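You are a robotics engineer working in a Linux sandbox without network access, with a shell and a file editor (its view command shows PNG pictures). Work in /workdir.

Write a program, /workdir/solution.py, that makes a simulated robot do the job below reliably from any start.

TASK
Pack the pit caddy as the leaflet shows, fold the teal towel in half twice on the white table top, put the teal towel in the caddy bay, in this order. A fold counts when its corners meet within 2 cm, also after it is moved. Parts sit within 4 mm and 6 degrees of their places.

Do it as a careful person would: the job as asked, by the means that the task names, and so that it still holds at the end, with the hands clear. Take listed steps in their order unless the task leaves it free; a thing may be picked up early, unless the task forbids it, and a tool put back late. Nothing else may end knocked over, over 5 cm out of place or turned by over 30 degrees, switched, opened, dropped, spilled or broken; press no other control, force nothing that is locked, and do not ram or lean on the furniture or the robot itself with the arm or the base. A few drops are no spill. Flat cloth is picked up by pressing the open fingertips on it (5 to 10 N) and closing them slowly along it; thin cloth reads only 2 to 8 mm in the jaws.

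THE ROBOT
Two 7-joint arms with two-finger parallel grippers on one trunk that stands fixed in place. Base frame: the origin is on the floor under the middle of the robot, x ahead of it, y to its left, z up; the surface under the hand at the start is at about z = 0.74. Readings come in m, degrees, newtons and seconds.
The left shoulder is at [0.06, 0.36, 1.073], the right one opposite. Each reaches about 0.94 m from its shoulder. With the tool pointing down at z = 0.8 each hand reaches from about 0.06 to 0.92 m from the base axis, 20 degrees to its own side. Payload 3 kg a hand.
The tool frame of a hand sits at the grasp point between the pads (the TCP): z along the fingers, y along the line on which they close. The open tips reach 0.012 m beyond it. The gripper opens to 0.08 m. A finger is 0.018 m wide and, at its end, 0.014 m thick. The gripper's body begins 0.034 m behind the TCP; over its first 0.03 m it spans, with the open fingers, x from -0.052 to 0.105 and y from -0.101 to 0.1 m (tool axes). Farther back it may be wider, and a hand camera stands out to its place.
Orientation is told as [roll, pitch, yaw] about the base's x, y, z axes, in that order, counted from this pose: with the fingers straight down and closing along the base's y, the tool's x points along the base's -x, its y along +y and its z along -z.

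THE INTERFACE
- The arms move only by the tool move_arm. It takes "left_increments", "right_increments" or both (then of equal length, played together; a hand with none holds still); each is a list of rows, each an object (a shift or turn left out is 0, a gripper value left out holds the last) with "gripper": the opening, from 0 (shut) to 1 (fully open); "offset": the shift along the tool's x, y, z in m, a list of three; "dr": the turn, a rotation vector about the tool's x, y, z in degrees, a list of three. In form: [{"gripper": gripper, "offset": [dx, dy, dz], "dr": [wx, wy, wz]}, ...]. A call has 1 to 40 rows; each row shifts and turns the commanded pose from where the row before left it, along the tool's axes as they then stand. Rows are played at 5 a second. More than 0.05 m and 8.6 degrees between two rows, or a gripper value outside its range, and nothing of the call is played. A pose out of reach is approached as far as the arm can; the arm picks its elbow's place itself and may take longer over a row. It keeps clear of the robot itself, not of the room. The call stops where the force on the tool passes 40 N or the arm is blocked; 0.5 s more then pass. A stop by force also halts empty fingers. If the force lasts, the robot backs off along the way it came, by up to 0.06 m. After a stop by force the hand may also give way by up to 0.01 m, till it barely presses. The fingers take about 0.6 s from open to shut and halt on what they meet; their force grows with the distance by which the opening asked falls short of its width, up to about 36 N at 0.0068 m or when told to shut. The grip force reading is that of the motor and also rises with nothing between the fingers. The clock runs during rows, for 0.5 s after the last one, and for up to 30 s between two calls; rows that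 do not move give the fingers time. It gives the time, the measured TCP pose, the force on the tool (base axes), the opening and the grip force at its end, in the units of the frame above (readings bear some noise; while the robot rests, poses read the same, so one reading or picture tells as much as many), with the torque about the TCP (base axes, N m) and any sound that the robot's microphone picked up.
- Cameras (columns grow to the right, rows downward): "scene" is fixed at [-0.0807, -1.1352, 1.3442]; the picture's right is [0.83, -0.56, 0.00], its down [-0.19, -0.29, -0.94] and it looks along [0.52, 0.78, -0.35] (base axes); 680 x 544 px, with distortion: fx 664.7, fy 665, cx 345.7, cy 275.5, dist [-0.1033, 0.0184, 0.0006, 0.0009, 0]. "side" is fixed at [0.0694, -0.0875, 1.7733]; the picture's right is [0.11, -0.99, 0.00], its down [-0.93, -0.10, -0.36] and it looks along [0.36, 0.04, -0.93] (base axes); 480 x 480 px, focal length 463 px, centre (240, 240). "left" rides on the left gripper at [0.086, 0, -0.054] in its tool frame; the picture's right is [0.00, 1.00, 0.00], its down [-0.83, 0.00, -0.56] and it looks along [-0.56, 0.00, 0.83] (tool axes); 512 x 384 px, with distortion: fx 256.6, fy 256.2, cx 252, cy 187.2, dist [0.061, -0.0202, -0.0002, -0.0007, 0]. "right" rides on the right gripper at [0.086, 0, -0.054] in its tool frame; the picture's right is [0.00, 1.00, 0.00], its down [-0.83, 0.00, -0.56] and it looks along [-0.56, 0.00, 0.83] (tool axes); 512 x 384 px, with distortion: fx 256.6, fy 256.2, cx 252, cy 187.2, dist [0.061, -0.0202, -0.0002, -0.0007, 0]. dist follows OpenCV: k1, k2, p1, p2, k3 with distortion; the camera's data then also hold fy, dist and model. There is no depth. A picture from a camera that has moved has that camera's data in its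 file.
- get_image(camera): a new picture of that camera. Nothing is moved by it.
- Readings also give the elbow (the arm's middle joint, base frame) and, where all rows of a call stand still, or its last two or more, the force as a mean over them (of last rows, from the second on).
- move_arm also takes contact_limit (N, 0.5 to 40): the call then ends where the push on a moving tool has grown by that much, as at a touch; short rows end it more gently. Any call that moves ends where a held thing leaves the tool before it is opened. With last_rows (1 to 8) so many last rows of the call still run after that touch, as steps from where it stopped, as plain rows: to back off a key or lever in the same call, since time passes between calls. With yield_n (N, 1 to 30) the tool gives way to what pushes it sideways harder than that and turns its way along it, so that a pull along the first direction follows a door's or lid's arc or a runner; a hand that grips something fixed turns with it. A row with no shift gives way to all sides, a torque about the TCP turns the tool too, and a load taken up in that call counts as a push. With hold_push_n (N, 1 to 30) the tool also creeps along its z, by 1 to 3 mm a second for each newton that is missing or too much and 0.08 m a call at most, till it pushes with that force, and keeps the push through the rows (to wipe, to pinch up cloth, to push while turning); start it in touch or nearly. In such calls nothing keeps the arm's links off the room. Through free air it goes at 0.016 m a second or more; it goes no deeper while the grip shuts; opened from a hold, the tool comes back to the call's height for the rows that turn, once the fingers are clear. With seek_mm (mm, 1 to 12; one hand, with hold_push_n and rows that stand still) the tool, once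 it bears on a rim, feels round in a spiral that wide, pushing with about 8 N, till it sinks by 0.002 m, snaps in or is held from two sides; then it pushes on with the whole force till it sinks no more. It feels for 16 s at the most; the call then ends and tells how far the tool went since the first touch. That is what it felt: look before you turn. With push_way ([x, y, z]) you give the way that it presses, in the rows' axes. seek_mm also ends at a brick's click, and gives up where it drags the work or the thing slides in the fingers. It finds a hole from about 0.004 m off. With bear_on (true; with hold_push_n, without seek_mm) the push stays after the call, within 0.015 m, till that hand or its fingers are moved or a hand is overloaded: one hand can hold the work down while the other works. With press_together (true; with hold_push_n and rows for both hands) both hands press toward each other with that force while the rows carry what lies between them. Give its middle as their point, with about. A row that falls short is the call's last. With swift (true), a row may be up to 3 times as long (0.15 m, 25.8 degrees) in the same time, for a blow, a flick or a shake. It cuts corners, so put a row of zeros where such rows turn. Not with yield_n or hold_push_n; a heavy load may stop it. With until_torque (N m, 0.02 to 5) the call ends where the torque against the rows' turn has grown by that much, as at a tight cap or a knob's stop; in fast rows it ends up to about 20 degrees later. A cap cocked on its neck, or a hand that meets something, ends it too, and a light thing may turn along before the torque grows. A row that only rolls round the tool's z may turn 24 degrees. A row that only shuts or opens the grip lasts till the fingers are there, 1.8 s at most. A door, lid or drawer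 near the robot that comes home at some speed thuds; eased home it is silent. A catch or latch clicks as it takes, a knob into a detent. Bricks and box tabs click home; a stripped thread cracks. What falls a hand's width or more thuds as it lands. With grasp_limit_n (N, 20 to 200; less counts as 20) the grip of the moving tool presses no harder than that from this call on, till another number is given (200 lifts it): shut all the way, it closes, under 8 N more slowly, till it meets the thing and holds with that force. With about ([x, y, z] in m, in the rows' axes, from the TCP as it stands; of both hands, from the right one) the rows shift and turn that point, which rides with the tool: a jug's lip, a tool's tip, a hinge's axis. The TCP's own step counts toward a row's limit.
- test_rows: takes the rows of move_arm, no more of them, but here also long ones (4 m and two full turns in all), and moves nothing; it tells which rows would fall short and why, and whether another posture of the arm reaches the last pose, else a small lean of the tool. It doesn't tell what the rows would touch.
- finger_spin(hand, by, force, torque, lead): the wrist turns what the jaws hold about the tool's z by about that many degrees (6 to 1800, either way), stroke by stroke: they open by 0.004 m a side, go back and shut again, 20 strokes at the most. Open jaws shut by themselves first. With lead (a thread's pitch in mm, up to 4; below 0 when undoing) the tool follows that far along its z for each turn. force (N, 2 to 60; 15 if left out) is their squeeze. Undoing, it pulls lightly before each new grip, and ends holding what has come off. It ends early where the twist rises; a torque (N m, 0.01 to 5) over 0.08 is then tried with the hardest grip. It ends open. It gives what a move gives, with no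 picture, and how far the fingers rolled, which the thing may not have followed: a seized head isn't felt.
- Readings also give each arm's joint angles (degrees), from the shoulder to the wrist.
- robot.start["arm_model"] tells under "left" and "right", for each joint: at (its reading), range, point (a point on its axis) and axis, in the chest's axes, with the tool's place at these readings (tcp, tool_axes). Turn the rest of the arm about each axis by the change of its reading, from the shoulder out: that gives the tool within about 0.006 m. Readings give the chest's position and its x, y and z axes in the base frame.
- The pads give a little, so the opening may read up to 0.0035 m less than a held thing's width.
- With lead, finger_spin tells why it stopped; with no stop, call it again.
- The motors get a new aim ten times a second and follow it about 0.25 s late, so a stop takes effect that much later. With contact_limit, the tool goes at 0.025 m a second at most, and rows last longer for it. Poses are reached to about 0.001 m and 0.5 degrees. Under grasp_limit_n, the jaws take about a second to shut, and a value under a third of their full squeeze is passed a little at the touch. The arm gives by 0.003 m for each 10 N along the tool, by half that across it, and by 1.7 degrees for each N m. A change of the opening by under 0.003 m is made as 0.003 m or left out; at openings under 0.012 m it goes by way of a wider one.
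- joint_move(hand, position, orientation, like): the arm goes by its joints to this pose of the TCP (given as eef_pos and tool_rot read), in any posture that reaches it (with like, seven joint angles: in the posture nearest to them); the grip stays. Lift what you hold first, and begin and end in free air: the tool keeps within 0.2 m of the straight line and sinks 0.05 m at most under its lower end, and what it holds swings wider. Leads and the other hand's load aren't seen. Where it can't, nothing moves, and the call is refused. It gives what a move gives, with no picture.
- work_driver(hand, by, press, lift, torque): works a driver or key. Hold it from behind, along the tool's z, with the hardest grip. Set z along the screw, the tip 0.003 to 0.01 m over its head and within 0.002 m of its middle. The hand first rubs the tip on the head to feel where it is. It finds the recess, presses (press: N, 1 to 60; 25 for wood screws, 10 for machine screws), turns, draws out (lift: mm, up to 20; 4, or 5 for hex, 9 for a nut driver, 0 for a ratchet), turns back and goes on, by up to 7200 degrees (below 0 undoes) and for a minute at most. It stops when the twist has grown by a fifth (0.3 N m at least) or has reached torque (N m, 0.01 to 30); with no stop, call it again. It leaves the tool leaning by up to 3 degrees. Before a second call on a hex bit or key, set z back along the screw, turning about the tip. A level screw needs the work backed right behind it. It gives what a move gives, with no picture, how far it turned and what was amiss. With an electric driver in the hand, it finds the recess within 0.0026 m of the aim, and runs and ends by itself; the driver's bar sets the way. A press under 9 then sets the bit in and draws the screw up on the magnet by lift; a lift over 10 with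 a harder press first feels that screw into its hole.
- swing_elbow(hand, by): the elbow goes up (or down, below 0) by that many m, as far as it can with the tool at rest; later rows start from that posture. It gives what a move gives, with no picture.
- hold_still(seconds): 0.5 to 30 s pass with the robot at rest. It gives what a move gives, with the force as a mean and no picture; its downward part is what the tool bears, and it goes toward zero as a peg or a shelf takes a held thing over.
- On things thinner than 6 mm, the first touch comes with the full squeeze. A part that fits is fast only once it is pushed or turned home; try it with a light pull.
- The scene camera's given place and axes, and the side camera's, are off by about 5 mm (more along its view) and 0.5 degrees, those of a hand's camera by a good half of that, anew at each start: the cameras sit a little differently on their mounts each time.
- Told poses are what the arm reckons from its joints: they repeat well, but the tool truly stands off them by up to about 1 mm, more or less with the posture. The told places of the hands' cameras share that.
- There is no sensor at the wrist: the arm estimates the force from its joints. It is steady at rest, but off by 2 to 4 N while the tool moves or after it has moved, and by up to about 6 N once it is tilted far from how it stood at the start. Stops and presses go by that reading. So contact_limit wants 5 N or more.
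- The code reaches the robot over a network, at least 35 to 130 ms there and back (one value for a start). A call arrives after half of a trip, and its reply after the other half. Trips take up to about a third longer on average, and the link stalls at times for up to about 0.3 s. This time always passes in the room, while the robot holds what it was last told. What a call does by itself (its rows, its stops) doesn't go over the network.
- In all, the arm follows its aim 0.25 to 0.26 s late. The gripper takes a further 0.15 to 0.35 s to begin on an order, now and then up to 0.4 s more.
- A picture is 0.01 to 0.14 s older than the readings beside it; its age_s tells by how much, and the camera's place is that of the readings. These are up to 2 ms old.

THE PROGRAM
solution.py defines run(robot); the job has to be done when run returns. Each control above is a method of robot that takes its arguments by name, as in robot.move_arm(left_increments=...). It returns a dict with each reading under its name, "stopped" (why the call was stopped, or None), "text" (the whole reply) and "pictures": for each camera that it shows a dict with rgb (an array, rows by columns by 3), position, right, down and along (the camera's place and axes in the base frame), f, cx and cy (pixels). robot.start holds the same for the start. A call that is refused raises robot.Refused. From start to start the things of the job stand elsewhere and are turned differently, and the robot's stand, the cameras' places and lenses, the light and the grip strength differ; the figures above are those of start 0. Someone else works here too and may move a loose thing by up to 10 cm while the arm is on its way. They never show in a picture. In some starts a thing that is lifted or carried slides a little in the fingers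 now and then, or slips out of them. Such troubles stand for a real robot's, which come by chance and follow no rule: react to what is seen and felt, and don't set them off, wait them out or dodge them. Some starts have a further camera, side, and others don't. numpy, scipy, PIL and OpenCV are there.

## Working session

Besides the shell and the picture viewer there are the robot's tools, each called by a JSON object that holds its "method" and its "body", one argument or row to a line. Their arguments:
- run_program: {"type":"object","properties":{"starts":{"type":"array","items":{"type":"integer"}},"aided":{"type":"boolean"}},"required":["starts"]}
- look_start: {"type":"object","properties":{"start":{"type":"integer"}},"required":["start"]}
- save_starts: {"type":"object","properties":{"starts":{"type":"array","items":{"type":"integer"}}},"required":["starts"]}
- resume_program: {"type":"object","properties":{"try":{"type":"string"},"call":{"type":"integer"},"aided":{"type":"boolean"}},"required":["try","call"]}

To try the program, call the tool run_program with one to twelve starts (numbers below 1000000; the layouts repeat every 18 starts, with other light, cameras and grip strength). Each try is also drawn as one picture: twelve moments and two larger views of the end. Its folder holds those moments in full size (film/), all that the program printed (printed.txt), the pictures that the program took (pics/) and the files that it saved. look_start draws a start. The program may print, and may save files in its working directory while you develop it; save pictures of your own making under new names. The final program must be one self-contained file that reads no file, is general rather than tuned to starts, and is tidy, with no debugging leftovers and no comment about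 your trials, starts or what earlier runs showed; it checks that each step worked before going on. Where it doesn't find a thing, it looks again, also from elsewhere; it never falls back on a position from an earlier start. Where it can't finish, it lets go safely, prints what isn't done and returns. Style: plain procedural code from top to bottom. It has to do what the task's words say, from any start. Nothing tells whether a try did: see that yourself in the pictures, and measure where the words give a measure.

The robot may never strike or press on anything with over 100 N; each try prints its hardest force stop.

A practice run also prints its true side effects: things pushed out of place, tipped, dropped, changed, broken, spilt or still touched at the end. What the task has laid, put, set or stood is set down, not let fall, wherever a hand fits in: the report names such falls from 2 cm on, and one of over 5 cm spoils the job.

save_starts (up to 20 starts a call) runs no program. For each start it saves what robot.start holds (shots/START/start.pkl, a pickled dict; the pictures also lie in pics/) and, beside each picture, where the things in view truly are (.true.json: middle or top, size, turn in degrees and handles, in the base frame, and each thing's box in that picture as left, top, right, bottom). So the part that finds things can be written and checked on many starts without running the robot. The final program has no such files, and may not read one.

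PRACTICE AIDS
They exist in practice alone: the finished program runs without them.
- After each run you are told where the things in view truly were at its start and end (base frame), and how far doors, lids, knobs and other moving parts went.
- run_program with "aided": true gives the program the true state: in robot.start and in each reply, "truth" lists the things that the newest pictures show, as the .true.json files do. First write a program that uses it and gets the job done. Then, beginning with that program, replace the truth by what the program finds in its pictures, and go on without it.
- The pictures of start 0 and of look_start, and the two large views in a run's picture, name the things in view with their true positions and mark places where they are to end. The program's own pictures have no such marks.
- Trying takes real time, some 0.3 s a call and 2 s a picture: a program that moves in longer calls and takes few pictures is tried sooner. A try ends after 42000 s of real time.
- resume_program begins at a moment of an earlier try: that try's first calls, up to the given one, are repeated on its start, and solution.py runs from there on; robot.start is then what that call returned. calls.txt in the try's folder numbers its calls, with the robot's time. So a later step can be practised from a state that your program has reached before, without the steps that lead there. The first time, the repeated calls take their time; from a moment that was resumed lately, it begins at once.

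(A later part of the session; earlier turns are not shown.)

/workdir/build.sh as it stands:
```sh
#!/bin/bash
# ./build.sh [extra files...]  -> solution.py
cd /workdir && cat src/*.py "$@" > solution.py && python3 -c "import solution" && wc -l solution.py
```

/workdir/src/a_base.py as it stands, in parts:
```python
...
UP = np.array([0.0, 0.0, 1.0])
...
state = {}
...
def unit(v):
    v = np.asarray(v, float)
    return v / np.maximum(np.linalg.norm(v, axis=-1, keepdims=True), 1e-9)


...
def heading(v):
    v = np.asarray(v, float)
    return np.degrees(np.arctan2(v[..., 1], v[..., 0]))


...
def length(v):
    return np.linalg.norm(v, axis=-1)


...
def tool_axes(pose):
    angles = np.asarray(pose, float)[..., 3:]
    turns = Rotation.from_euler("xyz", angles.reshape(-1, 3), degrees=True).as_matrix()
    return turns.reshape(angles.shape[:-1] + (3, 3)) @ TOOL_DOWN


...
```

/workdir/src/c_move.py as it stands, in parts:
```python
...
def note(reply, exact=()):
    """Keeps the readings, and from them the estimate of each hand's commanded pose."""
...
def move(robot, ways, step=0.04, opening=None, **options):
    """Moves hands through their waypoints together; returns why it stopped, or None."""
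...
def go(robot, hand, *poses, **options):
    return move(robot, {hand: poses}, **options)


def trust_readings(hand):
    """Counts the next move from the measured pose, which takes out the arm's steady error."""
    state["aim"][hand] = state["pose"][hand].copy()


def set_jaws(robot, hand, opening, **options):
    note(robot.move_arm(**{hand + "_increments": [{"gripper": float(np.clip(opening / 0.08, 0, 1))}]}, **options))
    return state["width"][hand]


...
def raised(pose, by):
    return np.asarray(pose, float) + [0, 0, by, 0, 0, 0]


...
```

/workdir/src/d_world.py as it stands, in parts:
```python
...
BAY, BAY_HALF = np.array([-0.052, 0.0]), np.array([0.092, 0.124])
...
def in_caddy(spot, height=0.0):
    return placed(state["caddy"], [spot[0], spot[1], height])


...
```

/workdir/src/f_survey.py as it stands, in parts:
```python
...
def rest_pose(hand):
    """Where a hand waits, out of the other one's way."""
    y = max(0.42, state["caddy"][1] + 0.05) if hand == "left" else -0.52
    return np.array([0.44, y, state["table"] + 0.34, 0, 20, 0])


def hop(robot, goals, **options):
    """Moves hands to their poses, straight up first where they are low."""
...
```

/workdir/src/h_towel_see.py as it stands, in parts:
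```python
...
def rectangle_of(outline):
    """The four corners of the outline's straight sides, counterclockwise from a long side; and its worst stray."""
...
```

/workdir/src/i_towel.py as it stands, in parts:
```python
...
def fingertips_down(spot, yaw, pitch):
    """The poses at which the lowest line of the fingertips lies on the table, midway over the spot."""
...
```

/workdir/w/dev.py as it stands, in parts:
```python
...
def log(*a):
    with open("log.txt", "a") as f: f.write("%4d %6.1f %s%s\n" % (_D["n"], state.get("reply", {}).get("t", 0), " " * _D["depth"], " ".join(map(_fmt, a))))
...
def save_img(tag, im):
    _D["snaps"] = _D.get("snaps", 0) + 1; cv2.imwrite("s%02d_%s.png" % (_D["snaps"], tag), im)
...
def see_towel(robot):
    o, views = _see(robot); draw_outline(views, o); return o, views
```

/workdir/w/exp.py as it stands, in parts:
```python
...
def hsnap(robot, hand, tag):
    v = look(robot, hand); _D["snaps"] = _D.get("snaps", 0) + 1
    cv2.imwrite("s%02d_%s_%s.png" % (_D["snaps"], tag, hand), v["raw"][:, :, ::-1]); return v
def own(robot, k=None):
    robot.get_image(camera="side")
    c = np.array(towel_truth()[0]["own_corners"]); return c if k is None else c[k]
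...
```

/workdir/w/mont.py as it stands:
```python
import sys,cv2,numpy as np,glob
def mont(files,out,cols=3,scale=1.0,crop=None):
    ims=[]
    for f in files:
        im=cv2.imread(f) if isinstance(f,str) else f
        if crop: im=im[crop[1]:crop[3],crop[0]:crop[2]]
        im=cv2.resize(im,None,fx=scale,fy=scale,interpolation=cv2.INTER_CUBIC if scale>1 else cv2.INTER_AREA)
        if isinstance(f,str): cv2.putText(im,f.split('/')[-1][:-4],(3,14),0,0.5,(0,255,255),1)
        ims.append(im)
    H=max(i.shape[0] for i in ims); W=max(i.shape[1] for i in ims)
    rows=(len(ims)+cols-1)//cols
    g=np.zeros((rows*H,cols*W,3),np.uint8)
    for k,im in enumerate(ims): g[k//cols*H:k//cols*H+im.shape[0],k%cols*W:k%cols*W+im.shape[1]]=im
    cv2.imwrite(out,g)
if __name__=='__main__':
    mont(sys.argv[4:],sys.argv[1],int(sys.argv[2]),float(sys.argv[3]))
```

```bash
cd /workdir && cat w/exp.py w/e1.py w/dev.py w/show.sh; cat w/t7.py
```

```text
# ---------------- experiment harness: resume from a packed state
def _packed_state(robot):
    import glob as _g
    best = None
    for f in sorted(_g.glob("/workdir/ckpt/*.pkl")):
        s = _pk.load(open(f, "rb"))
        if s["_id"] == CKPT: best = s
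    state.update(best); state["aim"] = {}
    note(robot.start)
    _D["truth"] = robot.start.get("truth")
def towel_truth():
    return [t for t in (_D.get("truth") or []) if "towel" in t["name"]]
def snap(robot, tag="", cams=("scene", "side")):
    for c in cams:
        try: r = robot.get_image(camera=c)
        except Exception as e: continue
        _D["snaps"] = _D.get("snaps", 0) + 1
        cv2.imwrite("s%02d_%s_%s.png" % (_D["snaps"], tag, c), r["pictures"][c]["rgb"][:, :, ::-1])
    log("SNAP", tag)
def run(robot):
    r = _Robot(robot)
    try:
        _packed_state(r); experiment(r)
    except Exception: log(_tb.format_exc()); print(_tb.format_exc()[-600:])
    _pk.dump({k: x for k, x in state.items() if k not in ("views", "reply")}, open("state.pkl", "wb"))
def tpinch(robot, hand, xy, yaw, opening=0.04, pitch=0, push=7, n=8):
    pose = np.array([xy[0], xy[1], 0.74 + 0.012, 0, pitch, yaw], float)
    hop(robot, {hand: raised(pose, 0.12)}, opening=opening)
    go(robot, hand, raised(pose, 0.012), step=0.03)
    rows = [{}] * 3 + [{"gripper": opening / 0.08 * (1 - (k + 1) / n)} for k in range(n)] + [{}] * 2
    r = robot.move_arm(**{hand + "_increments": rows}, hold_push_n=push, push_way=(tool_axes(pose).T @ -UP).tolist(), grasp_limit_n=200)
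    note(r, exact=(hand,))
def hsnap(robot, hand, tag):
    v = look(robot, hand); _D["snaps"] = _D.get("snaps", 0) + 1
    cv2.imwrite("s%02d_%s_%s.png" % (_D["snaps"], tag, hand), v["raw"][:, :, ::-1]); return v
def own(robot, k=None):
    robot.get_image(camera="side")
    c = np.array(towel_truth()[0]["own_corners"]); return c if k is None else c[k]
def pair(x, z, y0, half, pitch=0):
    return {"left": np.r_[x, y0 + half, z, 0, pitch, -90], "right": np.r_[x, y0 - half, z, 0, pitch, 90]}
def both(robot, poses, **k):
    return move(robot, {h: [p[h] for p in poses] for h in HANDS}, **k)
def top(robot, tag="t", x=0.45, y=-0.24):
    hop(robot, {"left": np.r_[0.44, 0.3, 1.08, 0, 20, 0], "right": np.r_[x + .1, y, 1.12, 0, 34, 0]}, opening=0.08)
    hsnap(robot, "right", tag); snap(robot, tag, ("side",))
def stretch(robot, x, z, y0, h0, hmax=0.24):
    both(robot, [pair(x, z, y0, h0)], step=0.03)
    both(robot, [pair(x, z, y0, hmax)], step=0.005, contact_limit=5)
    return (state["pose"]["left"][1] - state["pose"]["right"][1]) / 2
def edge_pinch(robot, hand, c, other, inside, along=0.018, inward=0.02, w=0.05, **k):
    e = unit((other - c)[:2]); n = np.array([-e[1], e[0]]); n *= np.sign(n @ (inside - c)[:2])
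    xy = c[:2] + along * e + inward * n
    tpinch(robot, hand, xy, wrist_yaw(hand, xy, heading(e))[0], w, n=10, **k)
def home(robot):
    for h in HANDS:
        hop(robot, {h: np.r_[0.5, 0.1 if h == "left" else -0.4, 1.05, 0, 0, -30 * SIDE[h]]})
        note(robot.swing_elbow(hand=h, by=0.2))
def lean(p, deg):
    """fingers lean toward +x by deg"""
    return {h: pose_from(q[:3], turn(0, -deg) @ tool_axes(q)) for h, q in p.items()}
def pinch2(robot, hand, xy, inward, w, roll=0, push=7, n=10, pitch=0, flip=0):
    """inward: unit vector from the edge into the cloth; roll>0 lowers the outer finger"""
    yaw = wrist_yaw(hand, xy, heading(inward) - 90 + flip)[0]
    pose = np.array([xy[0], xy[1], 0.752, 0, pitch, yaw], float)
    ax = np.cross(np.r_[inward, 0], UP)
    pose = pose_from(pose[:3], Rotation.from_rotvec(ax * roll, degrees=True).as_matrix() @ tool_axes(pose)); pose[5] = yaw
    hop(robot, {hand: raised(pose, 0.05)}, opening=w)
    go(robot, hand, raised(pose, 0.008), step=0.02)
    rows = [{}] * 4 + [{"gripper": w / 0.08 * (1 - (k + 1) / n)} for k in range(n)] + [{}] * 2
    note(robot.move_arm(**{hand + "_increments": rows}, hold_push_n=push, push_way=(tool_axes(pose).T @ -UP).tolist(), grasp_limit_n=200), exact=(hand,))
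    return pose
def unjam(robot):
    go(robot, "right", state["aim"]["right"] + [0.12, -0.1, 0.1, 0, 0, 0])
    hop(robot, {"left": rest_pose("left")})
    hop(robot, {"right": np.r_[0.55, -0.35, 1.0, 0, 0, 0]}); note(robot.swing_elbow(hand="right", by=0.2))
def nip_rows(w, slide=0.0, n=10):
    return [{}] * 4 + [{"gripper": w / 0.08 * (1 - (k + 1) / n), "offset": [0, slide / n, 0]} for k in range(n)] + [{}] * 2
def nip_both(robot, poses, w=0.04, push=7):
    hop(robot, {h: raised(p, 0.10) for h, p in poses.items()}, opening=w)
    for h in poses: note(robot.swing_elbow(hand=h, by=0.2))
    move(robot, {h: [raised(p, 0.010)] for h, p in poses.items()}, step=0.03)
    for h, p in poses.items():
        note(robot.move_arm(**{h + "_increments": nip_rows(w)}, hold_push_n=push, push_way=(tool_axes(p).T @ -UP).tolist(), grasp_limit_n=200), exact=(h,))
def report(robot, tag):
    snap(robot, tag, ("side",)); c = np.array(towel_truth()[0]["own_corners"])
    log("DIST", tag, np.array([length(c[i] - c[j]) for i, j in ((0, 1), (1, 2), (2, 3), (3, 0), (0, 2), (1, 3))]))
def press_drag(robot, spots, way, push=4, step=0.008, pitch=-15):
    across = heading(spots["left"] - spots["right"]) - 90
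    poses = {h: fingertips_down(spots[h], wrist_yaw(h, spots[h], across - 90 * SIDE[h])[0], pitch) for h in spots}
    stand_back(robot)
    move(robot, approach(poses), opening=0)
    move(robot, {h: [raised(p, 0.03)] for h, p in poses.items()})
    for h in poses: trust_readings(h)
    move(robot, {h: [raised(p, 0.005)] for h, p in poses.items()})
    n = int(length(way) / step)
    rows = {h + "_increments": [{}] * 5 + [{"offset": (np.r_[way, 0] / n @ tool_axes(p)).tolist()}] * n for h, p in poses.items()}
    note(robot.move_arm(**rows, hold_push_n=push, push_way=(-UP @ tool_axes(poses["left"])).tolist()), exact=HANDS)
    move(robot, {h: [raised(state["aim"][h], 0.05)] for h in poses})
def two_nips(robot, spots, closing=None, pitch=-15):
    across = heading(spots["left"] - spots["right"]) - 90
    poses = {h: fingertips_down(spots[h], wrist_yaw(h, spots[h], across - 90 * SIDE[h])[0], pitch) for h in spots}
    stand_back(robot)
    move(robot, approach(poses), opening=NIP_OPENING)
    return [nip(robot, h, p) for h, p in poses.items()]
def fixed_lay(robot, x, y, lead, spacing, hang, hands=HANDS, head=0.0):
    w = lay_ways(np.array([[x, y, head, lead]]), {h: -15 for h in hands}, spacing, hang)
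    lead_in = abreast({h: w[h][0][0] for h in w})
    return lay_down(robot, {h: np.vstack([lead_in[h], w[h][0][1:]]) for h in w})
def quick(robot, tag):
    """side camera plan view with true corners"""
    go_up = {h: [np.r_[0.42, (0.25 if h == "left" else -0.62), 1.05, state["aim"][h][3:]]] for h in HANDS}
    stand_back(robot); move(robot, go_up)
    v = make_view(robot.get_image(camera="side")["pictures"]["side"]); c = truth_corners(); mid = c[:, :2].mean(0)
    lo, hi, res = mid - .26, mid + .26, .0012; im = plane_img(v, lo, hi, res)
    for k, p in enumerate(c): cv2.circle(im, (int((hi[1] - p[1]) / res), int((hi[0] - p[0]) / res)), 3, (255, 0, 255), 1)
    save_img(tag, im); log("TRUE", tag, c.ravel(), np.array([length(c[i] - c[j]) for i, j in ((0, 1), (1, 2), (2, 3), (3, 0), (0, 2), (1, 3))]).round(3))
    return c[:, :2]
def sweep_lay(robot, hands, way, hang, end=0.012):
    a = {h: state["aim"][h].copy() for h in hands}
    z0 = {h: fingertips_down(a[h][:2], a[h][5], a[h][4])[2] for h in hands}
    course = [(0, hang + 0.02), (0.8 * hang, 0.72 * hang), (1.5 * hang, end + 0.01), (1.5 * hang + 0.02, end)]
    return move(robot, {h: [np.r_[a[h][:2] + way * s, z0[h] + z, a[h][3:]] for s, z in course] for h in hands}, step=0.012)
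CKPT = 0
def T(robot, tag):
    c = own(robot); log(tag, c.ravel(), np.array([length(c[i] - c[j]) for i, j in ((0, 1), (1, 2), (2, 3), (3, 0), (0, 2), (1, 3))]).round(3), state["width"])
def sc(robot):
    v = robot.get_image(camera="scene")["pictures"]["scene"]["rgb"]; save_img("sc", cv2.resize(v[240:432, 220:476, ::-1], (512, 384), interpolation=cv2.INTER_CUBIC))
def experiment(robot):
    p = fingertips_down([0.393, -0.234], 0, -15)
    q = fingertips_down([0.505, -0.234], 180, -33)
    hop(robot, {"right": np.r_[0.62, -0.4, 1.05, 0, -15, 150]}, opening=0.08)
    hop(robot, {"left": np.r_[0.42, -0.1, 1.0, 0, -15, 0]}, opening=0.05)
    go(robot, "left", raised(p, 0.1))
    nip(robot, "left", p); T(robot, "nip")
    go(robot, "left", raised(p, 0.085) + [0, 0, 0, 0, -5, 0], step=0.01)
    log(effort({"left": state["aim"]["left"][None], "right": raised(q, 0.04)[None]}), effort({"left": state["aim"]["left"][None], "right": raised(q, 0.10)[None]}))
    go(robot, "right", raised(q, 0.2) + [0.08, 0, 0, 0, 0, 0], raised(q, 0.10) + [0.05, 0, 0, 0, 0, 0], raised(q, 0.05)); hsnap(robot, "right", "open")
    note(robot.move_arm(right_increments=[{"gripper": g} for g in np.linspace(0.7, 0, 4)])); hsnap(robot, "right", "shut"); T(robot, "grip"); sc(robot)
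    a, b = state["aim"]["left"], state["aim"]["right"]; R = turn(0, -17)
    b2 = pose_from(a[:3] + R @ (b[:3] - a[:3]), R @ tool_axes(b)); b2[5] = b[5]; log(a, b, b2)
    move(robot, {"left": [raised(a, 0.13)], "right": [raised(b2, 0.13)]}, step=0.015)
    T(robot, "hang"); sc(robot); hsnap(robot, "right", "hang")
    move(robot, {h: [state["aim"][h] + [0.0, -0.13, 0, 0, 0, 0]] for h in HANDS}, step=0.015)
    sweep_lay(robot, HANDS, np.array([0, 1.0]), 0.172, 0.014); T(robot, "laid"); hsnap(robot, "right", "laid")
    leave_cloth(robot, HANDS); hsnap(robot, "right", "left")
    see_towel(robot)


# ---------------- DEV instrumentation (not part of the final program)
import pickle as _pk, time as _tm, traceback as _tb, sys as _sys
np.set_printoptions(suppress=True, precision=4, linewidth=250)
_D = {"n": 0, "depth": 0, "looks": 0}
def _fmt(x):
    if isinstance(x, dict):
        if "foot" in x: return "<%s %s %s z%s y%.0f%s>" % (x["colour"], x["kind"], (x["foot"]*1000).round(1), np.degrees(x["axes"][:2,2]).round(1), heading(x["axes"][:,0]), " s%.2f" % x["score"] if "score" in x else "")
        if "raw" in x: return "view%s" % x.get("id", "")
        if "spot" in x: return "seat(%s %s %.3f)" % (x["colour"], x["kind"], x["rest"])
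        return "{" + ",".join("%s:%s" % (k, _fmt(v)) for k, v in x.items()) + "}"
    if isinstance(x, np.ndarray): return str(x.round(4)) if x.size < 13 else "arr%s" % (x.shape,)
    if isinstance(x, (list, tuple)): return "[" + ", ".join(map(_fmt, x[:12])) + "]"
    if isinstance(x, (float, np.floating)): return "%.4g" % x
    if hasattr(x, "move_arm"): return ""
    return str(x)
def log(*a):
    with open("log.txt", "a") as f: f.write("%4d %6.1f %s%s\n" % (_D["n"], state.get("reply", {}).get("t", 0), " " * _D["depth"], " ".join(map(_fmt, a))))
def _wrap(name, args=True, pre=False, extra=None):
    f = globals().get(name)
    if f is None: return
    def g(*a, **k):
        if pre: log(">", name, *(a if args else ()))
        _D["depth"] += 1; t = _tm.process_time()
        try: r = f(*a, **k)
        finally: _D["depth"] -= 1
        log(name, *(a if args and not pre else ()), "->", r, *(extra() if extra else ()), "cpu%.1f" % (_tm.process_time() - t) if _tm.process_time() - t > 1 else "")
        return r
    globals()[name] = g
_look = look
def look(robot, hand):
    v = _look(robot, hand); _D["looks"] += 1; v["id"] = "%d%s" % (_D["n"], hand[0])
    p = _D["pic"]
    with open("looks.pkl", "ab") as f:
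        _pk.dump(dict(n=_D["n"], hand=hand, by=_sys._getframe(1).f_code.co_name, pic={k: x for k, x in p.items() if k != "rgb"}, png=cv2.imencode(".png", p["rgb"])[1], pose=v["pose"], width=state["width"][hand], mount=state["mount"].get(hand), truth=_D.get("truth"),
                      state={k: x for k, x in state.items() if k not in ("views", "reply", "heaps")}), f)
    return v
class _Robot:
    def __init__(s, r): s.r = r; s.start = r.start; s.Refused = r.Refused
    def __getattr__(s, name):
        f = getattr(s.r, name)
        def g(**k):
            _D["n"] += 1
            try: r = f(**k)
            except s.Refused as e: log("REFUSED", name, str(e)[:200]); raise
            if "truth" in r: _D["truth"] = r["truth"]
            if name == "get_image": _D["pic"] = r["pictures"][k["camera"]]
            elif name == "swing_elbow": log("SWING", k, r["left_elbow"], r["right_elbow"])
            elif name == "test_rows":
                if "fall short" in r["text"]: log("short:", r["text"][:130].replace("\n", " "))
            else:
                snd = [l for l in r["text"].splitlines() if "sound" in l.lower() or "heard" in l.lower()]
                extra = [l for l in r["text"].splitlines() if "out of reach" in l or (l.split(":")[0] not in r and not l.startswith(("chest", "left_", "right_", "t:")))]
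                if extra and not r.get("stopped"): log("TEXT", " | ".join(extra)[:400])
                if r.get("stopped") or snd or "contact_limit" in k or "hold_push_n" in k:
                    log("STOP" if r.get("stopped") else "move", str(r.get("stopped")).replace("the force on the tool changed by as much as was asked","touch")[:330], snd, *[(h[0], np.array(r[h + "_eef_pos"]), np.array(r[h + "_force"]), r[h + "_gripper_width"], *((np.array(r[h + "_torque"]), np.array(r[h + "_tool_rot"])) if "hold_push_n" in k else ())) for h in HANDS if h + "_increments" in k])
            return r
        return g
for _n in ("find_caddy", "find_leaflet", "find_mount", "nothing_moved", "in_reach"): _wrap(_n, args=False)
for _n in ("refit_caddy",): _wrap(_n)
for _n in ("check_grip", "set_jaws"): _wrap(_n)
_wrap("plan_transfer", args=False)
for _n in ("fill_seat", "pick_up", "insert", "shift", "set_down"): _wrap(_n, pre=True)
_wrap("survey", extra=lambda: (len(state["views"]), state["parts"]))
_pl = part_likeness
def part_likeness(views, part, *a, **k):
    r = _pl(views, part, *a, **k)
    if _sys._getframe(1).f_code.co_name in ("pick_up", "fill_seat") or (_sys._getframe(1).f_code.co_name == "nothing_moved" and r < 0.5): log("likeness", views, part, r)
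    return r
_run = run
def run(robot):
    try: _run(_Robot(robot))
    except Exception: log(_tb.format_exc()); print(_tb.format_exc()[-600:])
    log("END", [s["filled"] for s in state["seats"]]); _pk.dump({k: x for k, x in state.items() if k not in ("views", "reply")}, open("state.pkl", "wb"))
    print("calls", _D["n"], "looks", _D["looks"], "filled", sum(s["filled"] for s in state["seats"]))
for _n in ("plan_pair", "plan_single", "plan_lay"): _wrap(_n, args=False)
for _n in ("pull_taut", "hang_up", "nip"): _wrap(_n)
_wrap("take_corner", args=False)
def plane_img(v, lo, hi, res=.001):
    P = np.stack(np.broadcast_arrays(np.arange(hi[0], lo[0], -res)[:, None], np.arange(hi[1], lo[1], -res)[None], .742), -1)
    uv = project(v, P).astype(np.float32)
    return np.uint8(255 * np.clip(cv2.remap(v["rgb"], uv[..., 0], uv[..., 1], cv2.INTER_CUBIC)[:, :, ::-1] * .7, 0, 1) ** .7).copy()
def save_img(tag, im):
    _D["snaps"] = _D.get("snaps", 0) + 1; cv2.imwrite("s%02d_%s.png" % (_D["snaps"], tag), im)
def truth_corners():
    t = [t for t in (_D.get("truth") or []) if "towel" in t["name"]]
    return np.array(t[0]["own_corners"]) if t else None
def draw_outline(views, o, tag="see"):
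    mid = (o.min(0) + o.max(0)) / 2; lo, hi, res = mid - .26, mid + .26, .0012
    im = plane_img(min(views, key=lambda v: length(v["at"][:2] - mid)), lo, hi, res)
    px = lambda p: (int((hi[1] - p[1]) / res), int((hi[0] - p[0]) / res))
    for p in o[::2]: cv2.circle(im, px(p), 0, (0, 255, 255), -1)
    for c in corners_of(o):
        cv2.line(im, px(c["tip"]), px(c["tip"] + .03 * c["inward"]), (0, 0, 255), 1); cv2.putText(im, "%.2f" % c["score"], px(c["tip"] - .02 * c["inward"] + [0, .015]), 0, .45, (0, 0, 200), 1)
    tc = truth_corners()
    if tc is not None:
        for k, p in enumerate(tc): cv2.circle(im, px(p), 3, (255, 0, 255), 1); cv2.putText(im, str(k), px(p + [0, -.005, 0]), 0, .4, (255, 0, 255), 1)
        log("TRUE", tc.ravel(), np.array([length(tc[i] - tc[j]) for i, j in ((0, 1), (1, 2), (2, 3), (3, 0), (0, 2), (1, 3))]).round(3))
    cv2.putText(im, "n%d mid %.2f %.2f area %.4f" % (_D["n"], *mid, area_of(o)), (4, im.shape[0] - 6), 0, .45, (255, 0, 0), 1)
    save_img(tag, im)
_see = see_towel
def see_towel(robot):
    o, views = _see(robot); draw_outline(views, o); return o, views
#!/bin/bash
# show.sh [cols] [scale] [glob]: log + montage of the newest run
d=$(ls -d /workdir/runs/* | tail -1); cd $d; echo $d; cut -c1-${W:-420} log.txt | tail -${N:-40}
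python3 /workdir/w/mont.py /workdir/w/a.png ${1:-3} ${2:-0.8} ${3:-s??_*.png}
exec(open('/workdir/w/lib.py').read())
d=sorted(glob.glob('runs/%s*'%sys.argv[1]))[0]
L=[s for s in looks(d,False) if s['by'] in sys.argv[2].split(',')]
ims=[]
for s in L:
    im=cv2.imdecode(s['png'],1)[:,:,::-1].copy(); cv2.putText(im,'%d%s'%(s['n'],s['hand'][0]),(5,20),0,.7,(0,255,255),2); ims.append(im)
mont(ims,'w/a.png',int(sys.argv[3]),float(sys.argv[4]))
```

```bash
cd /workdir
grep -n -i "block" runs/041*/log.txt | cut -c1-600; grep -n "SWING" runs/04[1-4]*/log.txt | cut -c1-200 | tail -20; cat src/g_pack.py
```

```text
1:   1 1088.7 STOP stopped in row 11 (left hand): the arm was blocked (forearm on something outside); the commanded pose is now the measured one [] [l, [0.4639 0.2815 1.0842], [ 0.2 -2.7 -1. ], 0.0701] [r, [ 0.4783 -0.2748  0.9609], [-0.6 -0.5 -0.5], 0.0701]
runs/041_start0/log.txt:6:  22 1120.1 SWING {hand:left,by:0.2} [0.1878, 0.2251, 1.341] [0.121, -0.3521, 1.394]
runs/041_start0/log.txt:7:  23 1121.3 SWING {hand:right,by:0.2} [0.1878, 0.2251, 1.341] [0.121, -0.3521, 1.394]
runs/043_start0/log.txt:10:  29 1116.9 SWING {hand:left,by:0.2} [0.214, 0.262, 1.344] [0.123, -0.3641, 1.393]
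runs/043_start0/log.txt:11:  30 1117.8 SWING {hand:right,by:0.2} [0.214, 0.262, 1.344] [0.123, -0.3641, 1.393]
runs/044_start0/log.txt:11:  33 1123.4 SWING {hand:left,by:0.2} [0.1851, 0.2191, 1.34] [0.122, -0.366, 1.394]
runs/044_start0/log.txt:12:  34 1124.3 SWING {hand:right,by:0.2} [0.1851, 0.2191, 1.34] [0.122, -0.366, 1.394]


# ---------------------------------------------------------------- packing the caddy

# Where a part is held, counted from its foot: standing, and when it has fallen over.
GRIP_HEIGHTS = {"wheel": (0.027, 0.015), "pack": (0.082, 0.072), "bottle": (0.0705, 0.044)}
# The hand's pitch for packing. A wheel is held aslant, so that the post passes beside the hand.
PACKING_PITCHES = {"wheel": (38,), "pack": (0, 20), "bottle": (0, 20)}
SHIFTING_PITCHES, RIGHTING_PITCHES = (0, -20, 20), (50, -20, -33)
GRIP_FORCE, GRIP_ROOM, RELEASE_ROOM = 25, 0.018, 0.006


def grip_at(pose, part):
    """The part as seen from the tool frame at this pose, with its width between the fingers."""
    axes = tool_axes(pose).T @ part["axes"]
    width = {"wheel": 2 * WHEEL_RADIUS, "pack": PACK_SIZE[np.abs(axes[1]).argmax()],
             "bottle": 0.0176 if stands(part) else 0.028}[part["kind"]]
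    return {"width": width, **part, "foot": (part["foot"] - pose[:3]) @ tool_axes(pose), "axes": axes}


def span_of(grip):
    """How wide the part is between the open fingers, which is more than its width if it lies askew."""
    points = part_cloud(grip)
    between = (np.abs(points[:, 0]) < 0.012) & (np.abs(points[:, 2]) < 0.011)
    return max(grip["width"], 2 * np.abs(points[between, 1]).max(initial=0) - 0.001)


def in_hand(hand, grip):
    pose = state["pose"][hand]
    return {**grip, "foot": pose[:3] + tool_axes(pose) @ grip["foot"], "axes": tool_axes(pose) @ grip["axes"]}


def holding_pose(hand, grip, goal):
    """The pose at which the held part is at the goal."""
    axes = goal["axes"] @ grip["axes"].T
    pose = pose_from(goal["foot"] - axes @ grip["foot"], axes)
    pose[5] = wrist_yaw(hand, pose, pose[5])[0]
    return pose


def rating(hand, pose, opening, room, cloud):
    """How good a pose is for the hand, if it comes down on it with room to spare; None if it won't do."""
    load = effort({hand: np.array([pose, raised(pose, 0.12)])})
    if load >= 1:
        return None
    gap = room * 0.7
    for by in (0, 0.02, 0.05):
        gap = min(gap, clearance(raised(pose, by), opening + room, cloud) + by / 50)
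        if gap < room / 5:
            return None
    return gap - 0.006 * load - 2e-5 * abs(pose[5]) - 1e-4 * abs(pose[4])


def near_to(part, cloud):
    return cloud[np.linalg.norm(cloud - part["foot"], axis=1) < 0.33]


def grasps_for(hand, part, pitches, cloud):
    """Poses in which a hand can take the part, the best first."""
    axis = part["axes"][:, 2]
    place = part["foot"] + axis * GRIP_HEIGHTS[part["kind"]][not stands(part)]
    place[2] = max(place[2], state["table"] + 0.018)
    first = heading(part["axes"][:, 0] if stands(part) else axis)
    any_yaw = pitches == SHIFTING_PITCHES or (stands(part) and part["kind"] != "pack")
    cloud, rated = near_to(part, cloud), []
    for yaw, pitch in lattice(first + np.arange(0, 360, 10 if any_yaw else 180), pitches):
        pose = np.r_[place, 0, pitch, wrist_yaw(hand, place, yaw)[0]]
        grip = grip_at(pose, part)
        opening = span_of(grip)
        value = rating(hand, pose, opening, GRIP_ROOM, cloud) if opening + GRIP_ROOM < 0.08 else None
        if value is not None:
            rated.append((value - opening + grip["width"], pose))
    return [pose for _, pose in sorted(rated, key=lambda pair: -pair[0])]


def puts_for(hand, grip, goals, cloud):
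    """The goals to which the hand can bring the held part, each with the hand's pose there, the best first."""
    rated = []
    for goal in goals:
        pose = holding_pose(hand, grip, goal)
        if abs(pose[3]) < 5 and abs(pose[4]) < 72:
            value = rating(hand, pose, grip["width"], RELEASE_ROOM, near_to(goal, cloud))
            if value is not None:
                rated.append((value - goal["cost"], goal, pose))
    return [(goal, pose) for _, goal, pose in sorted(rated, key=lambda entry: -entry[0])]


def carry_height(start, end, cloud):
    """A height at which the hand and its part pass over everything between two poses."""
    lowest = POST_TOP + 0.015 + max(start[2], end[2] if abs(start[4] - end[4]) > 5 else 0) - state["table"]
    for height in np.arange(lowest, SAFE_HEIGHT, 0.03):
        if all(clearance(at_height(pose, height), 0.08, cloud) > 0.015 for pose in segment(start, end, 12)):
            return height
    return SAFE_HEIGHT


def plan_transfer(robot, hand, part, goals, pitches):
    """How a hand can bring the part to one of the goals: its grasp, that goal and the height between; or None."""
    cloud = obstacles([part])
    grasps, tests = grasps_for(hand, part, pitches, cloud), 0
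    while grasps and goals and tests < 16:
        grasp = grasps[0]
        grasps = [other for other in grasps if np.abs(other - grasp).max() > 12]
        tests += 1
        if not in_reach(robot, {hand: [at_height(grasp, 0.2), grasp]}):
            continue
        for goal, put in puts_for(hand, grip_at(grasp, part), goals, cloud)[:7:2]:
            height = carry_height(grasp, put, cloud)
            above = at_height(grasp, height)
            tests += 1
            if in_reach(robot, {hand: [above, grasp, above, at_height(put, height), put]}):
                return grasp, goal, height
    return None


def nothing_moved(view):
    """Whether the loose parts that show in this view are still where they were found."""
    for part in state["parts"]:
        distance = np.linalg.norm(middle_of(part) - view["at"])
        nearer = [part_cloud(other) for other in state["parts"]
                  if np.linalg.norm(middle_of(other) - view["at"]) < distance - 1e-6]
        if distance < 0.35 and part_likeness([covered(view, nearer + packed_clouds())], part,
                                             in_view=0.12, unseen=1.0) < 0.25:
            return False
    return True


def holds(hand, grip):
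    return abs(state["width"][hand] + 0.001 - grip["width"]) < 0.004


def let_go(robot, hand, height):
    """Opens the fingers a little and draws the hand straight up to this height."""
    set_jaws(robot, hand, state["width"][hand] + RELEASE_ROOM + 0.001)
    go(robot, hand, raised(state["aim"][hand], 0.025), step=0.01)
    go(robot, hand, at_height(state["aim"][hand], height))


def pick_up(robot, hand, part, grasp, height):
    """Takes the part and lifts it; returns how it sits in the hand, or None."""
    grip = grip_at(grasp, part)
    if hop(robot, {hand: at_height(grasp, max(height, 0.2))}, opening=span_of(grip) + GRIP_ROOM):
        return None
    for over in (0.04, 0.0):
        view = look(robot, hand)
        part, share = refit([view], part)
        if share < 0.4 or part_likeness([view], part) < 0.35 or (over and not nothing_moved(view)):
            return None
        grasp = holding_pose(hand, grip, part)
        trust_readings(hand)
        if go(robot, hand, raised(grasp, over), **({"step": 0.02} if over else {"contact_limit": 8})):
            return None
    width = set_jaws(robot, hand, 0, grasp_limit_n=GRIP_FORCE) + 0.001
    if not grip["width"] - 0.004 < width < span_of(grip) + 0.004:
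        let_go(robot, hand, height)
        return None
    grip = grip_at(state["pose"][hand], {**part, "width": width})
    grip["foot"][1] = 0.0
    seen, share = refit([look(robot, hand)], in_hand(hand, grip), (0.002, 0.0002, 0, 0, 0, 0), turn(grasp[5]))
    if share > 0.5:
        grip = grip_at(state["pose"][hand], seen)
    if go(robot, hand, raised(grasp, 0.03), step=0.015) is None:
        go(robot, hand, at_height(grasp, height))
    return grip


def check_grip(view, hand, grip):
    """How the part sits in the hand now that it may have slid; None if it is gone."""
    if not holds(hand, grip):
        return None
    frame = turn(state["pose"][hand][5])
    seen, share = refit([view], in_hand(hand, grip), (0.0003, 0, 0.004, 0, 0, 0), frame, (12, 6, 3, 2))
    turned, better = refit([view], seen, (0.004, 0, 0.004, 0, 8, 0), frame, (16, 10, 6, 3, 2))
    if better > max(share + 0.15, 0.5):
        seen, share = turned, better
    return grip_at(state["pose"][hand], seen) if share > 0.4 else grip


def carry(robot, hand, grip, goal, height):
    """Brings the held part over the goal; False if it is lost or the arm doesn't get there."""
    for _ in range(3):
        if not holds(hand, grip):
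            return False
        if go(robot, hand, at_height(state["aim"][hand], height),
              at_height(holding_pose(hand, grip, goal), height)) is None:
            return True
    return False


def set_down(robot, hand, grip, goal, height):
    """Carries the held part to a free place on the table and leaves it there."""
    if not carry(robot, hand, grip, goal, height) and holds(hand, grip):
        raise Unfinished("the arm is held up with a part in its hand")
    grip = check_grip(look(robot, hand), hand, grip)
    if grip is not None:
        put = holding_pose(hand, grip, goal)
        go(robot, hand, raised(put, 0.02), step=0.02)
        go(robot, hand, raised(put, -0.004), contact_limit=6)
        let_go(robot, hand, height)


def seat_goal(seat, spin, lift):
    """The part in its seat, turned about its axis and released a little over its rest."""
    part = seated(seat)
    return {**part, "foot": part["foot"] + UP * lift, "axes": turn(spin) @ part["axes"],
            "spin": spin, "lift": lift, "cost": 0.3 * lift}


def insert(robot, grip, seat, goal, height):
    """Lowers the left hand's part into its seat. Returns whether it went in, and the grip if it is still held."""
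    clear = seat["rim"] - seat["rest"] - goal["lift"]
    for nudge in ((0, 0), (0, 0), (1, 0), (-1, 0), (0, 1), (0, -1)):
        if not carry(robot, "left", grip, goal, height):
            break
        for close in (False, True):
            view = look(robot, "left")
            grip = check_grip(view, "left", grip)
            if grip is None:
                return False, None
            if not follow_caddy(covered(view, [part_cloud(in_hand("left", grip))]), search=not close) and not close:
                return False, grip
            goal = seat_goal(seat, goal["spin"], goal["lift"])
            put = holding_pose("left", grip, goal) + np.r_[0.0015 * np.array(nudge), 0, 0, 0, 0]
            trust_readings("left")
            if np.linalg.norm(put[:2] - state["aim"]["left"][:2]) > 0.004:
                go(robot, "left", np.r_[put[:2], state["aim"]["left"][2], put[3:]])
            go(robot, "left", raised(put, clear + (0.004 if close else 0.012)), step=0.02)
        for push in (6, 10):
            go(robot, "left", raised(put, 0 if goal["lift"] else -0.002), contact_limit=push)
            if state["pose"]["left"][2] < put[2] + 0.003 and holds("left", grip):
                return True, grip
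    return False, grip if holds("left", grip) else None


def free_places(part, count=6):
    """Points on the bare table, near the caddy and far from other things, where there is room for the part."""
    cells = table_cells(0.03)
    cells = cells[cells[:, 2] == state["table"]]
    round_about = cells[:, None] + np.vstack([arc(0.07, 0, count=8), np.zeros(3)])
    white = np.nan_to_num([sample(layer(view, "white"), project(view, round_about)) for view in state["views"]])
    cells = cells[white.max(axis=0).min(axis=1) > 0.5]
    room = cKDTree(obstacles([part])[:, :2]).query(cells[:, :2])[0]
    merit = np.minimum(room, 0.13) - 0.15 * np.linalg.norm(cells - in_caddy([0.03, -0.25]), axis=1)
    merit[room < (0.045 if stands(part) else 0.065)] = -np.inf
    places = []
    while len(places) < count and np.isfinite(merit).any():
        places.append(cells[merit.argmax()])
        merit[np.linalg.norm(cells - places[-1], axis=1) < 0.05] = -np.inf
    return places


def transfer(robot, part, goals, pitches):
    """Has one of the hands bring the part to one of the goals on the table; False if neither can."""
    for hand in HANDS:
        if goals and grasps_for(hand, part, pitches, obstacles([part])):
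            hop(robot, {OTHER[hand]: rest_pose(OTHER[hand])})
            plan = plan_transfer(robot, hand, part, goals, pitches)
            if plan:
                grip = pick_up(robot, hand, part, plan[0], plan[2])
                if grip is not None:
                    set_down(robot, hand, grip, *plan[1:])
                return True
    return False


def shift(robot, part):
    """Stands the part where it can be taken for packing, or lays it where it can be stood up."""
    kind, cloud, places = part["kind"], obstacles([part]), free_places(part)

    def goals_for(axes, height):
        return [{**resting_at(part, place, turn(yaw) @ axes, height), "cost": 0.0005 * rank}
                for rank, place in enumerate(places) for yaw in range(0, 360, 30)]

    standing = goals_for(np.eye(3), HEIGHTS[kind] / 2)
    if kind == "pack":
        standing = [goal for goal in standing if grasps_for("left", goal, PACKING_PITCHES[kind], cloud)]
    else:
        standing = [goal for first in range(0, len(standing), 12) for goal in standing[first:first + 12]
                    * bool(grasps_for("left", standing[first], PACKING_PITCHES[kind], cloud))]
    if stands(part):
        elsewhere = [goal for goal in standing if kind == "pack" or np.linalg.norm(goal["foot"] - part["foot"]) > 0.02]
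        return transfer(robot, part, elsewhere, SHIFTING_PITCHES)
    if transfer(robot, part, standing, RIGHTING_PITCHES):
        return True
    level = CADDY_FLOOR * (np.abs(caddy_spots(middle_of(part))) < CADDY_HALF).all()
    lying = [goal for goal in goals_for(part["axes"], middle_of(part)[2] - state["table"] - level)
             if any(puts_for("left", grip_at(grasp, goal), standing[:24], cloud)
                    for grasp in grasps_for("left", goal, RIGHTING_PITCHES, cloud))]
    return transfer(robot, part, lying, SHIFTING_PITCHES)


def make_room(robot, parts):
    """Shifts one of these parts, which can't be packed from where they are, or else a part next to one."""
    def distance(other):
        return min(np.linalg.norm(other["foot"] - part["foot"]) for part in parts)

    for part in sorted(state["parts"], key=distance):
        if distance(part) < 0.17 and shift(robot, part):
            return


def fill_seat(robot, seat):
    """One attempt at bringing a fitting part into the seat."""
    survey(robot)
    hop(robot, {"right": rest_pose("right")})
    kind = seat["kind"]
    fitting = [part for part in state["parts"] if (part["kind"], part["colour"]) == (kind, seat["colour"])]
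    goals = [seat_goal(seat, spin, lift) for spin in range(0, 360, 180 if kind == "pack" else 10)
             for lift in ((0.0, 0.004, 0.008, 0.012) if kind == "wheel" else (0.0,))]
    for part in sorted(filter(stands, fitting), key=lambda part: np.linalg.norm(part["foot"][:2] - state["caddy"][:2])):
        plan = plan_transfer(robot, "left", part, goals, PACKING_PITCHES[kind])
        if plan:
            break
    else:
        if fitting:
            make_room(robot, fitting)
        return
    grasp, goal, height = plan
    grip = pick_up(robot, "left", part, grasp, height)
    if grip is None:
        return
    went_in, grip = insert(robot, grip, seat, goal, height)
    if went_in:
        let_go(robot, "left", 0.18)
        view = look(robot, "left")
        follow_caddy(covered(view, [part_cloud(seated(seat))]), search=False)
        seen, _ = refit([view], seated(seat), (0.002, 0.002, 0.002, 0, 0, 2))
        seat["filled"] = part_likeness([view], seen, above=0.01 if kind == "wheel" else 0.05) > 0.4
    elif grip is not None:
        set_down(robot, "left", grip, part, height)


def pack_caddy(robot):
    for seat in state["seats"]:
        for _ in range(10):
            fill_seat(robot, seat)
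            if seat["filled"]:
                break
        else:
            raise Unfinished(f"a {seat['colour']} {seat['kind']} could not be packed")
```

```bash
cd /workdir && cat > w/e1.py <<'EOF'
CKPT = 0
def T(robot, tag):
    c = own(robot); log(tag, c.ravel(), np.array([length(c[i] - c[j]) for i, j in ((0, 1), (1, 2), (2, 3), (3, 0), (0, 2), (1, 3))]).round(3), state["width"])
def sc(robot, box=(240, 432, 220, 476)):
    v = robot.get_image(camera="scene")["pictures"]["scene"]["rgb"]; save_img("sc", cv2.resize(v[box[0]:box[1], box[2]:box[3], ::-1], (512, 384), interpolation=cv2.INTER_CUBIC))
def experiment(robot):
    move(robot, {"left": [state["aim"]["left"] + [0, 0.03, 0.1, 0, 0, 0]], "right": [state["aim"]["right"] + [0.06, -0.05, 0.1, 0, 0, 0]]})
    go(robot, "right", np.r_[0.55, -0.45, 1.08, 0, 0, 100])
    o, views = see_towel(robot)
    c, stray = rectangle_of(o); log(c.ravel(), stray)
    k = 1 if (c[1] + c[2])[1] > (c[3] + c[0])[1] else 3
    edge = (c[k] + c[(k + 1) % 4]) / 2; out = unit(edge - c.mean(0)); log(edge, out)
    W = 0.045
    yaw = heading(out) - 90
    pose = fingertips_down(edge + out * (0.005 - W / 2), yaw, -15) + [0, 0, 0.002, -4, 0, 0]
    hop(robot, {"right": rest_pose("right")})
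    hop(robot, {"left": raised(pose, 0.1)}, opening=W); hsnap(robot, "left", "hover")
    go(robot, "left", raised(pose, 0.03), step=0.03); trust_readings("left")
    go(robot, "left", raised(pose, 0.005), contact_limit=8)
    n = 9
    rows = [{}] * 4 + [{"gripper": W * (1 - (k + 1) / n) / 0.08, "offset": [0, -W / 2 / n, 0]} for k in range(n)] + [{}] * 2
    hsnap(robot, "left", "down")
    note(robot.move_arm(left_increments=rows, hold_push_n=5, push_way=(-UP @ tool_axes(pose)).tolist(), grasp_limit_n=200), exact=["left"])
    hsnap(robot, "left", "shut"); T(robot, "shut")
    a = state["aim"]["left"].copy(); a[3] = 0
    go(robot, "left", raised(a, 0.01), raised(a, 0.09) - np.r_[out * 0.03, 0, 0, 0, 0], raised(a, 0.16) - np.r_[out * 0.11, 0, 0, 0, 0], raised(a, 0.23) - np.r_[out * 0.14, 0, 0, 0, 0], step=0.015, opening=0)
    T(robot, "hang"); hsnap(robot, "left", "hang"); sc(robot)
    L = 0.157
    yaw = state["caddy"][2]
    P = lambda v, h: raised(fingertips_down(in_caddy([BAY[0], v])[:2], yaw, -15), h)
    go(robot, "left", P(-0.17, L + 0.06), P(-0.17, L + 0.015), step=0.025); hsnap(robot, "left", "before")
    go(robot, "left", P(-0.08, L + 0.02), P(-0.02, 0.145), P(0.03, 0.09), P(0.06, 0.035), P(0.068, 0.018), step=0.012)
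    T(robot, "laid"); hsnap(robot, "left", "laid")
    set_jaws(robot, "left", 0.035); go(robot, "left", raised(state["aim"]["left"], 0.06), step=0.02); hsnap(robot, "left", "let")
    go(robot, "left", raised(state["aim"]["left"], 0.2) + [0.06, -0.06, 0, 0, 40, 0]); T(robot, "end"); hsnap(robot, "left", "end"); sc(robot, (200, 344, 130, 322))
EOF
./build.sh w/dev.py w/exp.py w/e1.py
```

```text
1978 solution.py
```

{"method": "resume_program", "body": {
  "try": "044_start0",
  "call": 701,
  "aided": true
}}

```text
start 0: the program ran to its end; ended at 1171 s after 33 calls; force stops 0; side effects: none; picture: runs/045_start0/film.png
truly, at the start (base frame, m): white dish wheel middle [0.401, -0.104, 0.752], turned -163.0 degrees; white dish wheel middle [0.381, -0.009, 0.752], turned -73.0 degrees; white dish wheel middle [0.522, -0.069, 0.752], turned 60.0 degrees; white dish wheel middle [0.614, -0.023, 0.752], turned -75.0 degrees; red oil bottle middle [0.305, -0.12, 0.784], turned 99.0 degrees; yellow oil bottle middle [0.663, 0.083, 0.784], turned 179.0 degrees; green oil bottle middle [0.4, -0.232, 0.784], turned -148.0 degrees; purple oil bottle middle [0.53, -0.155, 0.784], turned -168.0 degrees; short race pack middle [0.52, -0.224, 0.788], turned -136.0 degrees; short race pack middle [0.629, -0.112, 0.788], turned -123.0 degrees; teal towel middle [0.697, -0.257, 0.759], its own corners [[0.663, -0.213, 0.744], [0.61, -0.301, 0.741], [0.785, -0.3, 0.741], [0.756, -0.135, 0.741]], 24% lying open; white table top top [0.6, -0.25, 0.74], turned -90.0 degrees; caddy bay top [0.408, 0.18, 0.744], turned -90.0 degrees; leaflet middle [0.795, 0.13, 0.873], turned -88.0 degrees; pit caddy middle [0.46, 0.18, 0.799], turned -90.0 degrees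; yellow club t-shirt middle [0.475, -0.608, 0.776], its own corners (two of the hem, then the upper outer ends) [[0.396, -0.607, 0.742], [0.468, -0.597, 0.742], [0.522, -0.7, 0.741], [0.42, -0.525, 0.741]], the middle of its top edge [0.556, -0.62, 0.745], 19% lying open
truly, at the end (base frame, m): white dish wheel middle [0.554, 0.269, 0.831], turned 177.0 degrees; white dish wheel middle [0.554, 0.268, 0.756], turned -114.0 degrees; white dish wheel middle [0.553, 0.269, 0.806], turned -73.0 degrees; white dish wheel middle [0.554, 0.268, 0.781], turned 116.0 degrees; red oil bottle middle [0.528, 0.209, 0.788], turned 39.0 degrees; yellow oil bottle middle [0.58, 0.209, 0.788], turned 119.0 degrees; green oil bottle middle [0.528, 0.079, 0.788], turned -116.0 degrees; purple oil bottle middle [0.58, 0.079, 0.788], turned 163.0 degrees; short race pack middle [0.554, 0.122, 0.792], turned 90.0 degrees; short race pack middle [0.554, 0.165, 0.792], turned -90.0 degrees; teal towel middle [0.42, 0.186, 0.748], its own corners [[0.485, 0.091, 0.751], [0.487, 0.105, 0.749], [0.498, 0.104, 0.745], [0.491, 0.093, 0.751]], 26% lying open; white table top top [0.6, -0.25, 0.74], turned -90.0 degrees; caddy bay top [0.408, 0.18, 0.744], turned -90.0 degrees; pit caddy middle [0.46, 0.18, 0.799], turned -90.0 degrees; yellow club t-shirt middle [0.475, -0.608, 0.776], its own corners (two of the hem, then the upper outer ends) [[0.396, -0.607, 0.742], [0.468, -0.597, 0.742], [0.522, -0.7, 0.741], [0.42, -0.525, 0.741]], the middle of its top edge [0.556, -0.62, 0.745], 19% lying open; leaflet middle [0.81, 0.128, 0.873], turned -85.0 degrees
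```

```bash
cd /workdir && N=30 W=260 w/show.sh 4 0.75
```

```text
/workdir/runs/045_start0
   5 1135.8 SWING {hand:left,by:0.2} [0.1839, 0.2191, 1.34] [0.1221, -0.3649, 1.394]
   6 1136.7 SWING {hand:right,by:0.2} [0.1839, 0.2191, 1.34] [0.1221, -0.3649, 1.394]
   8 1137.6 TRUE [ 0.544 -0.246  0.742  0.545 -0.238  0.743  0.546 -0.225  0.742  0.538 -0.245  0.742] [0.008 0.013 0.022 0.006 0.021 0.01 ]
   8 1137.6 [ 0.3852 -0.0703  0.4104 -0.2627  0.5461 -0.2428  0.5223 -0.0494] 0.005115
   8 1137.6 [ 0.4538 -0.0599] [-0.1258  0.9921]
  13 1144.9 move None [] [l, [ 0.461  -0.0762  0.7608], [ 0.9 -0.3 -0.2], 0.0448]
  15 1146.5 move None [] [l, [ 0.4642 -0.0981  0.758 ], [-0.4  1.7  4.7], 0.0042, [0.08 0.14 0.13], [ -4.3 -15.    7.3]]
  17 1150.2 shut [ 0.539 -0.252  0.743  0.54  -0.244  0.744  0.543 -0.233  0.742  0.533 -0.252  0.742] [0.008 0.012 0.021 0.006 0.019 0.011] {left:0.0042,right:0.0797}
  19 1155.3 hang [ 0.547 -0.242  0.794  0.545 -0.26   0.816  0.559 -0.235  0.805  0.553 -0.244  0.798] [0.028 0.031 0.013 0.007 0.018 0.025] {left:0.0038,right:0.0797}
  25 1165.5 laid [0.485 0.091 0.751 0.487 0.105 0.749 0.498 0.104 0.745 0.491 0.094 0.751] [0.014 0.012 0.014 0.007 0.019 0.012] {left:0.0038,right:0.0797}
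  27 1167.0 set_jaws  left 0.035 -> 0.0349 
  31 1170.3 end [0.485 0.091 0.751 0.487 0.105 0.749 0.498 0.104 0.745 0.491 0.093 0.751] [0.014 0.012 0.014 0.006 0.019 0.013] {left:0.0349,right:0.0797}
```

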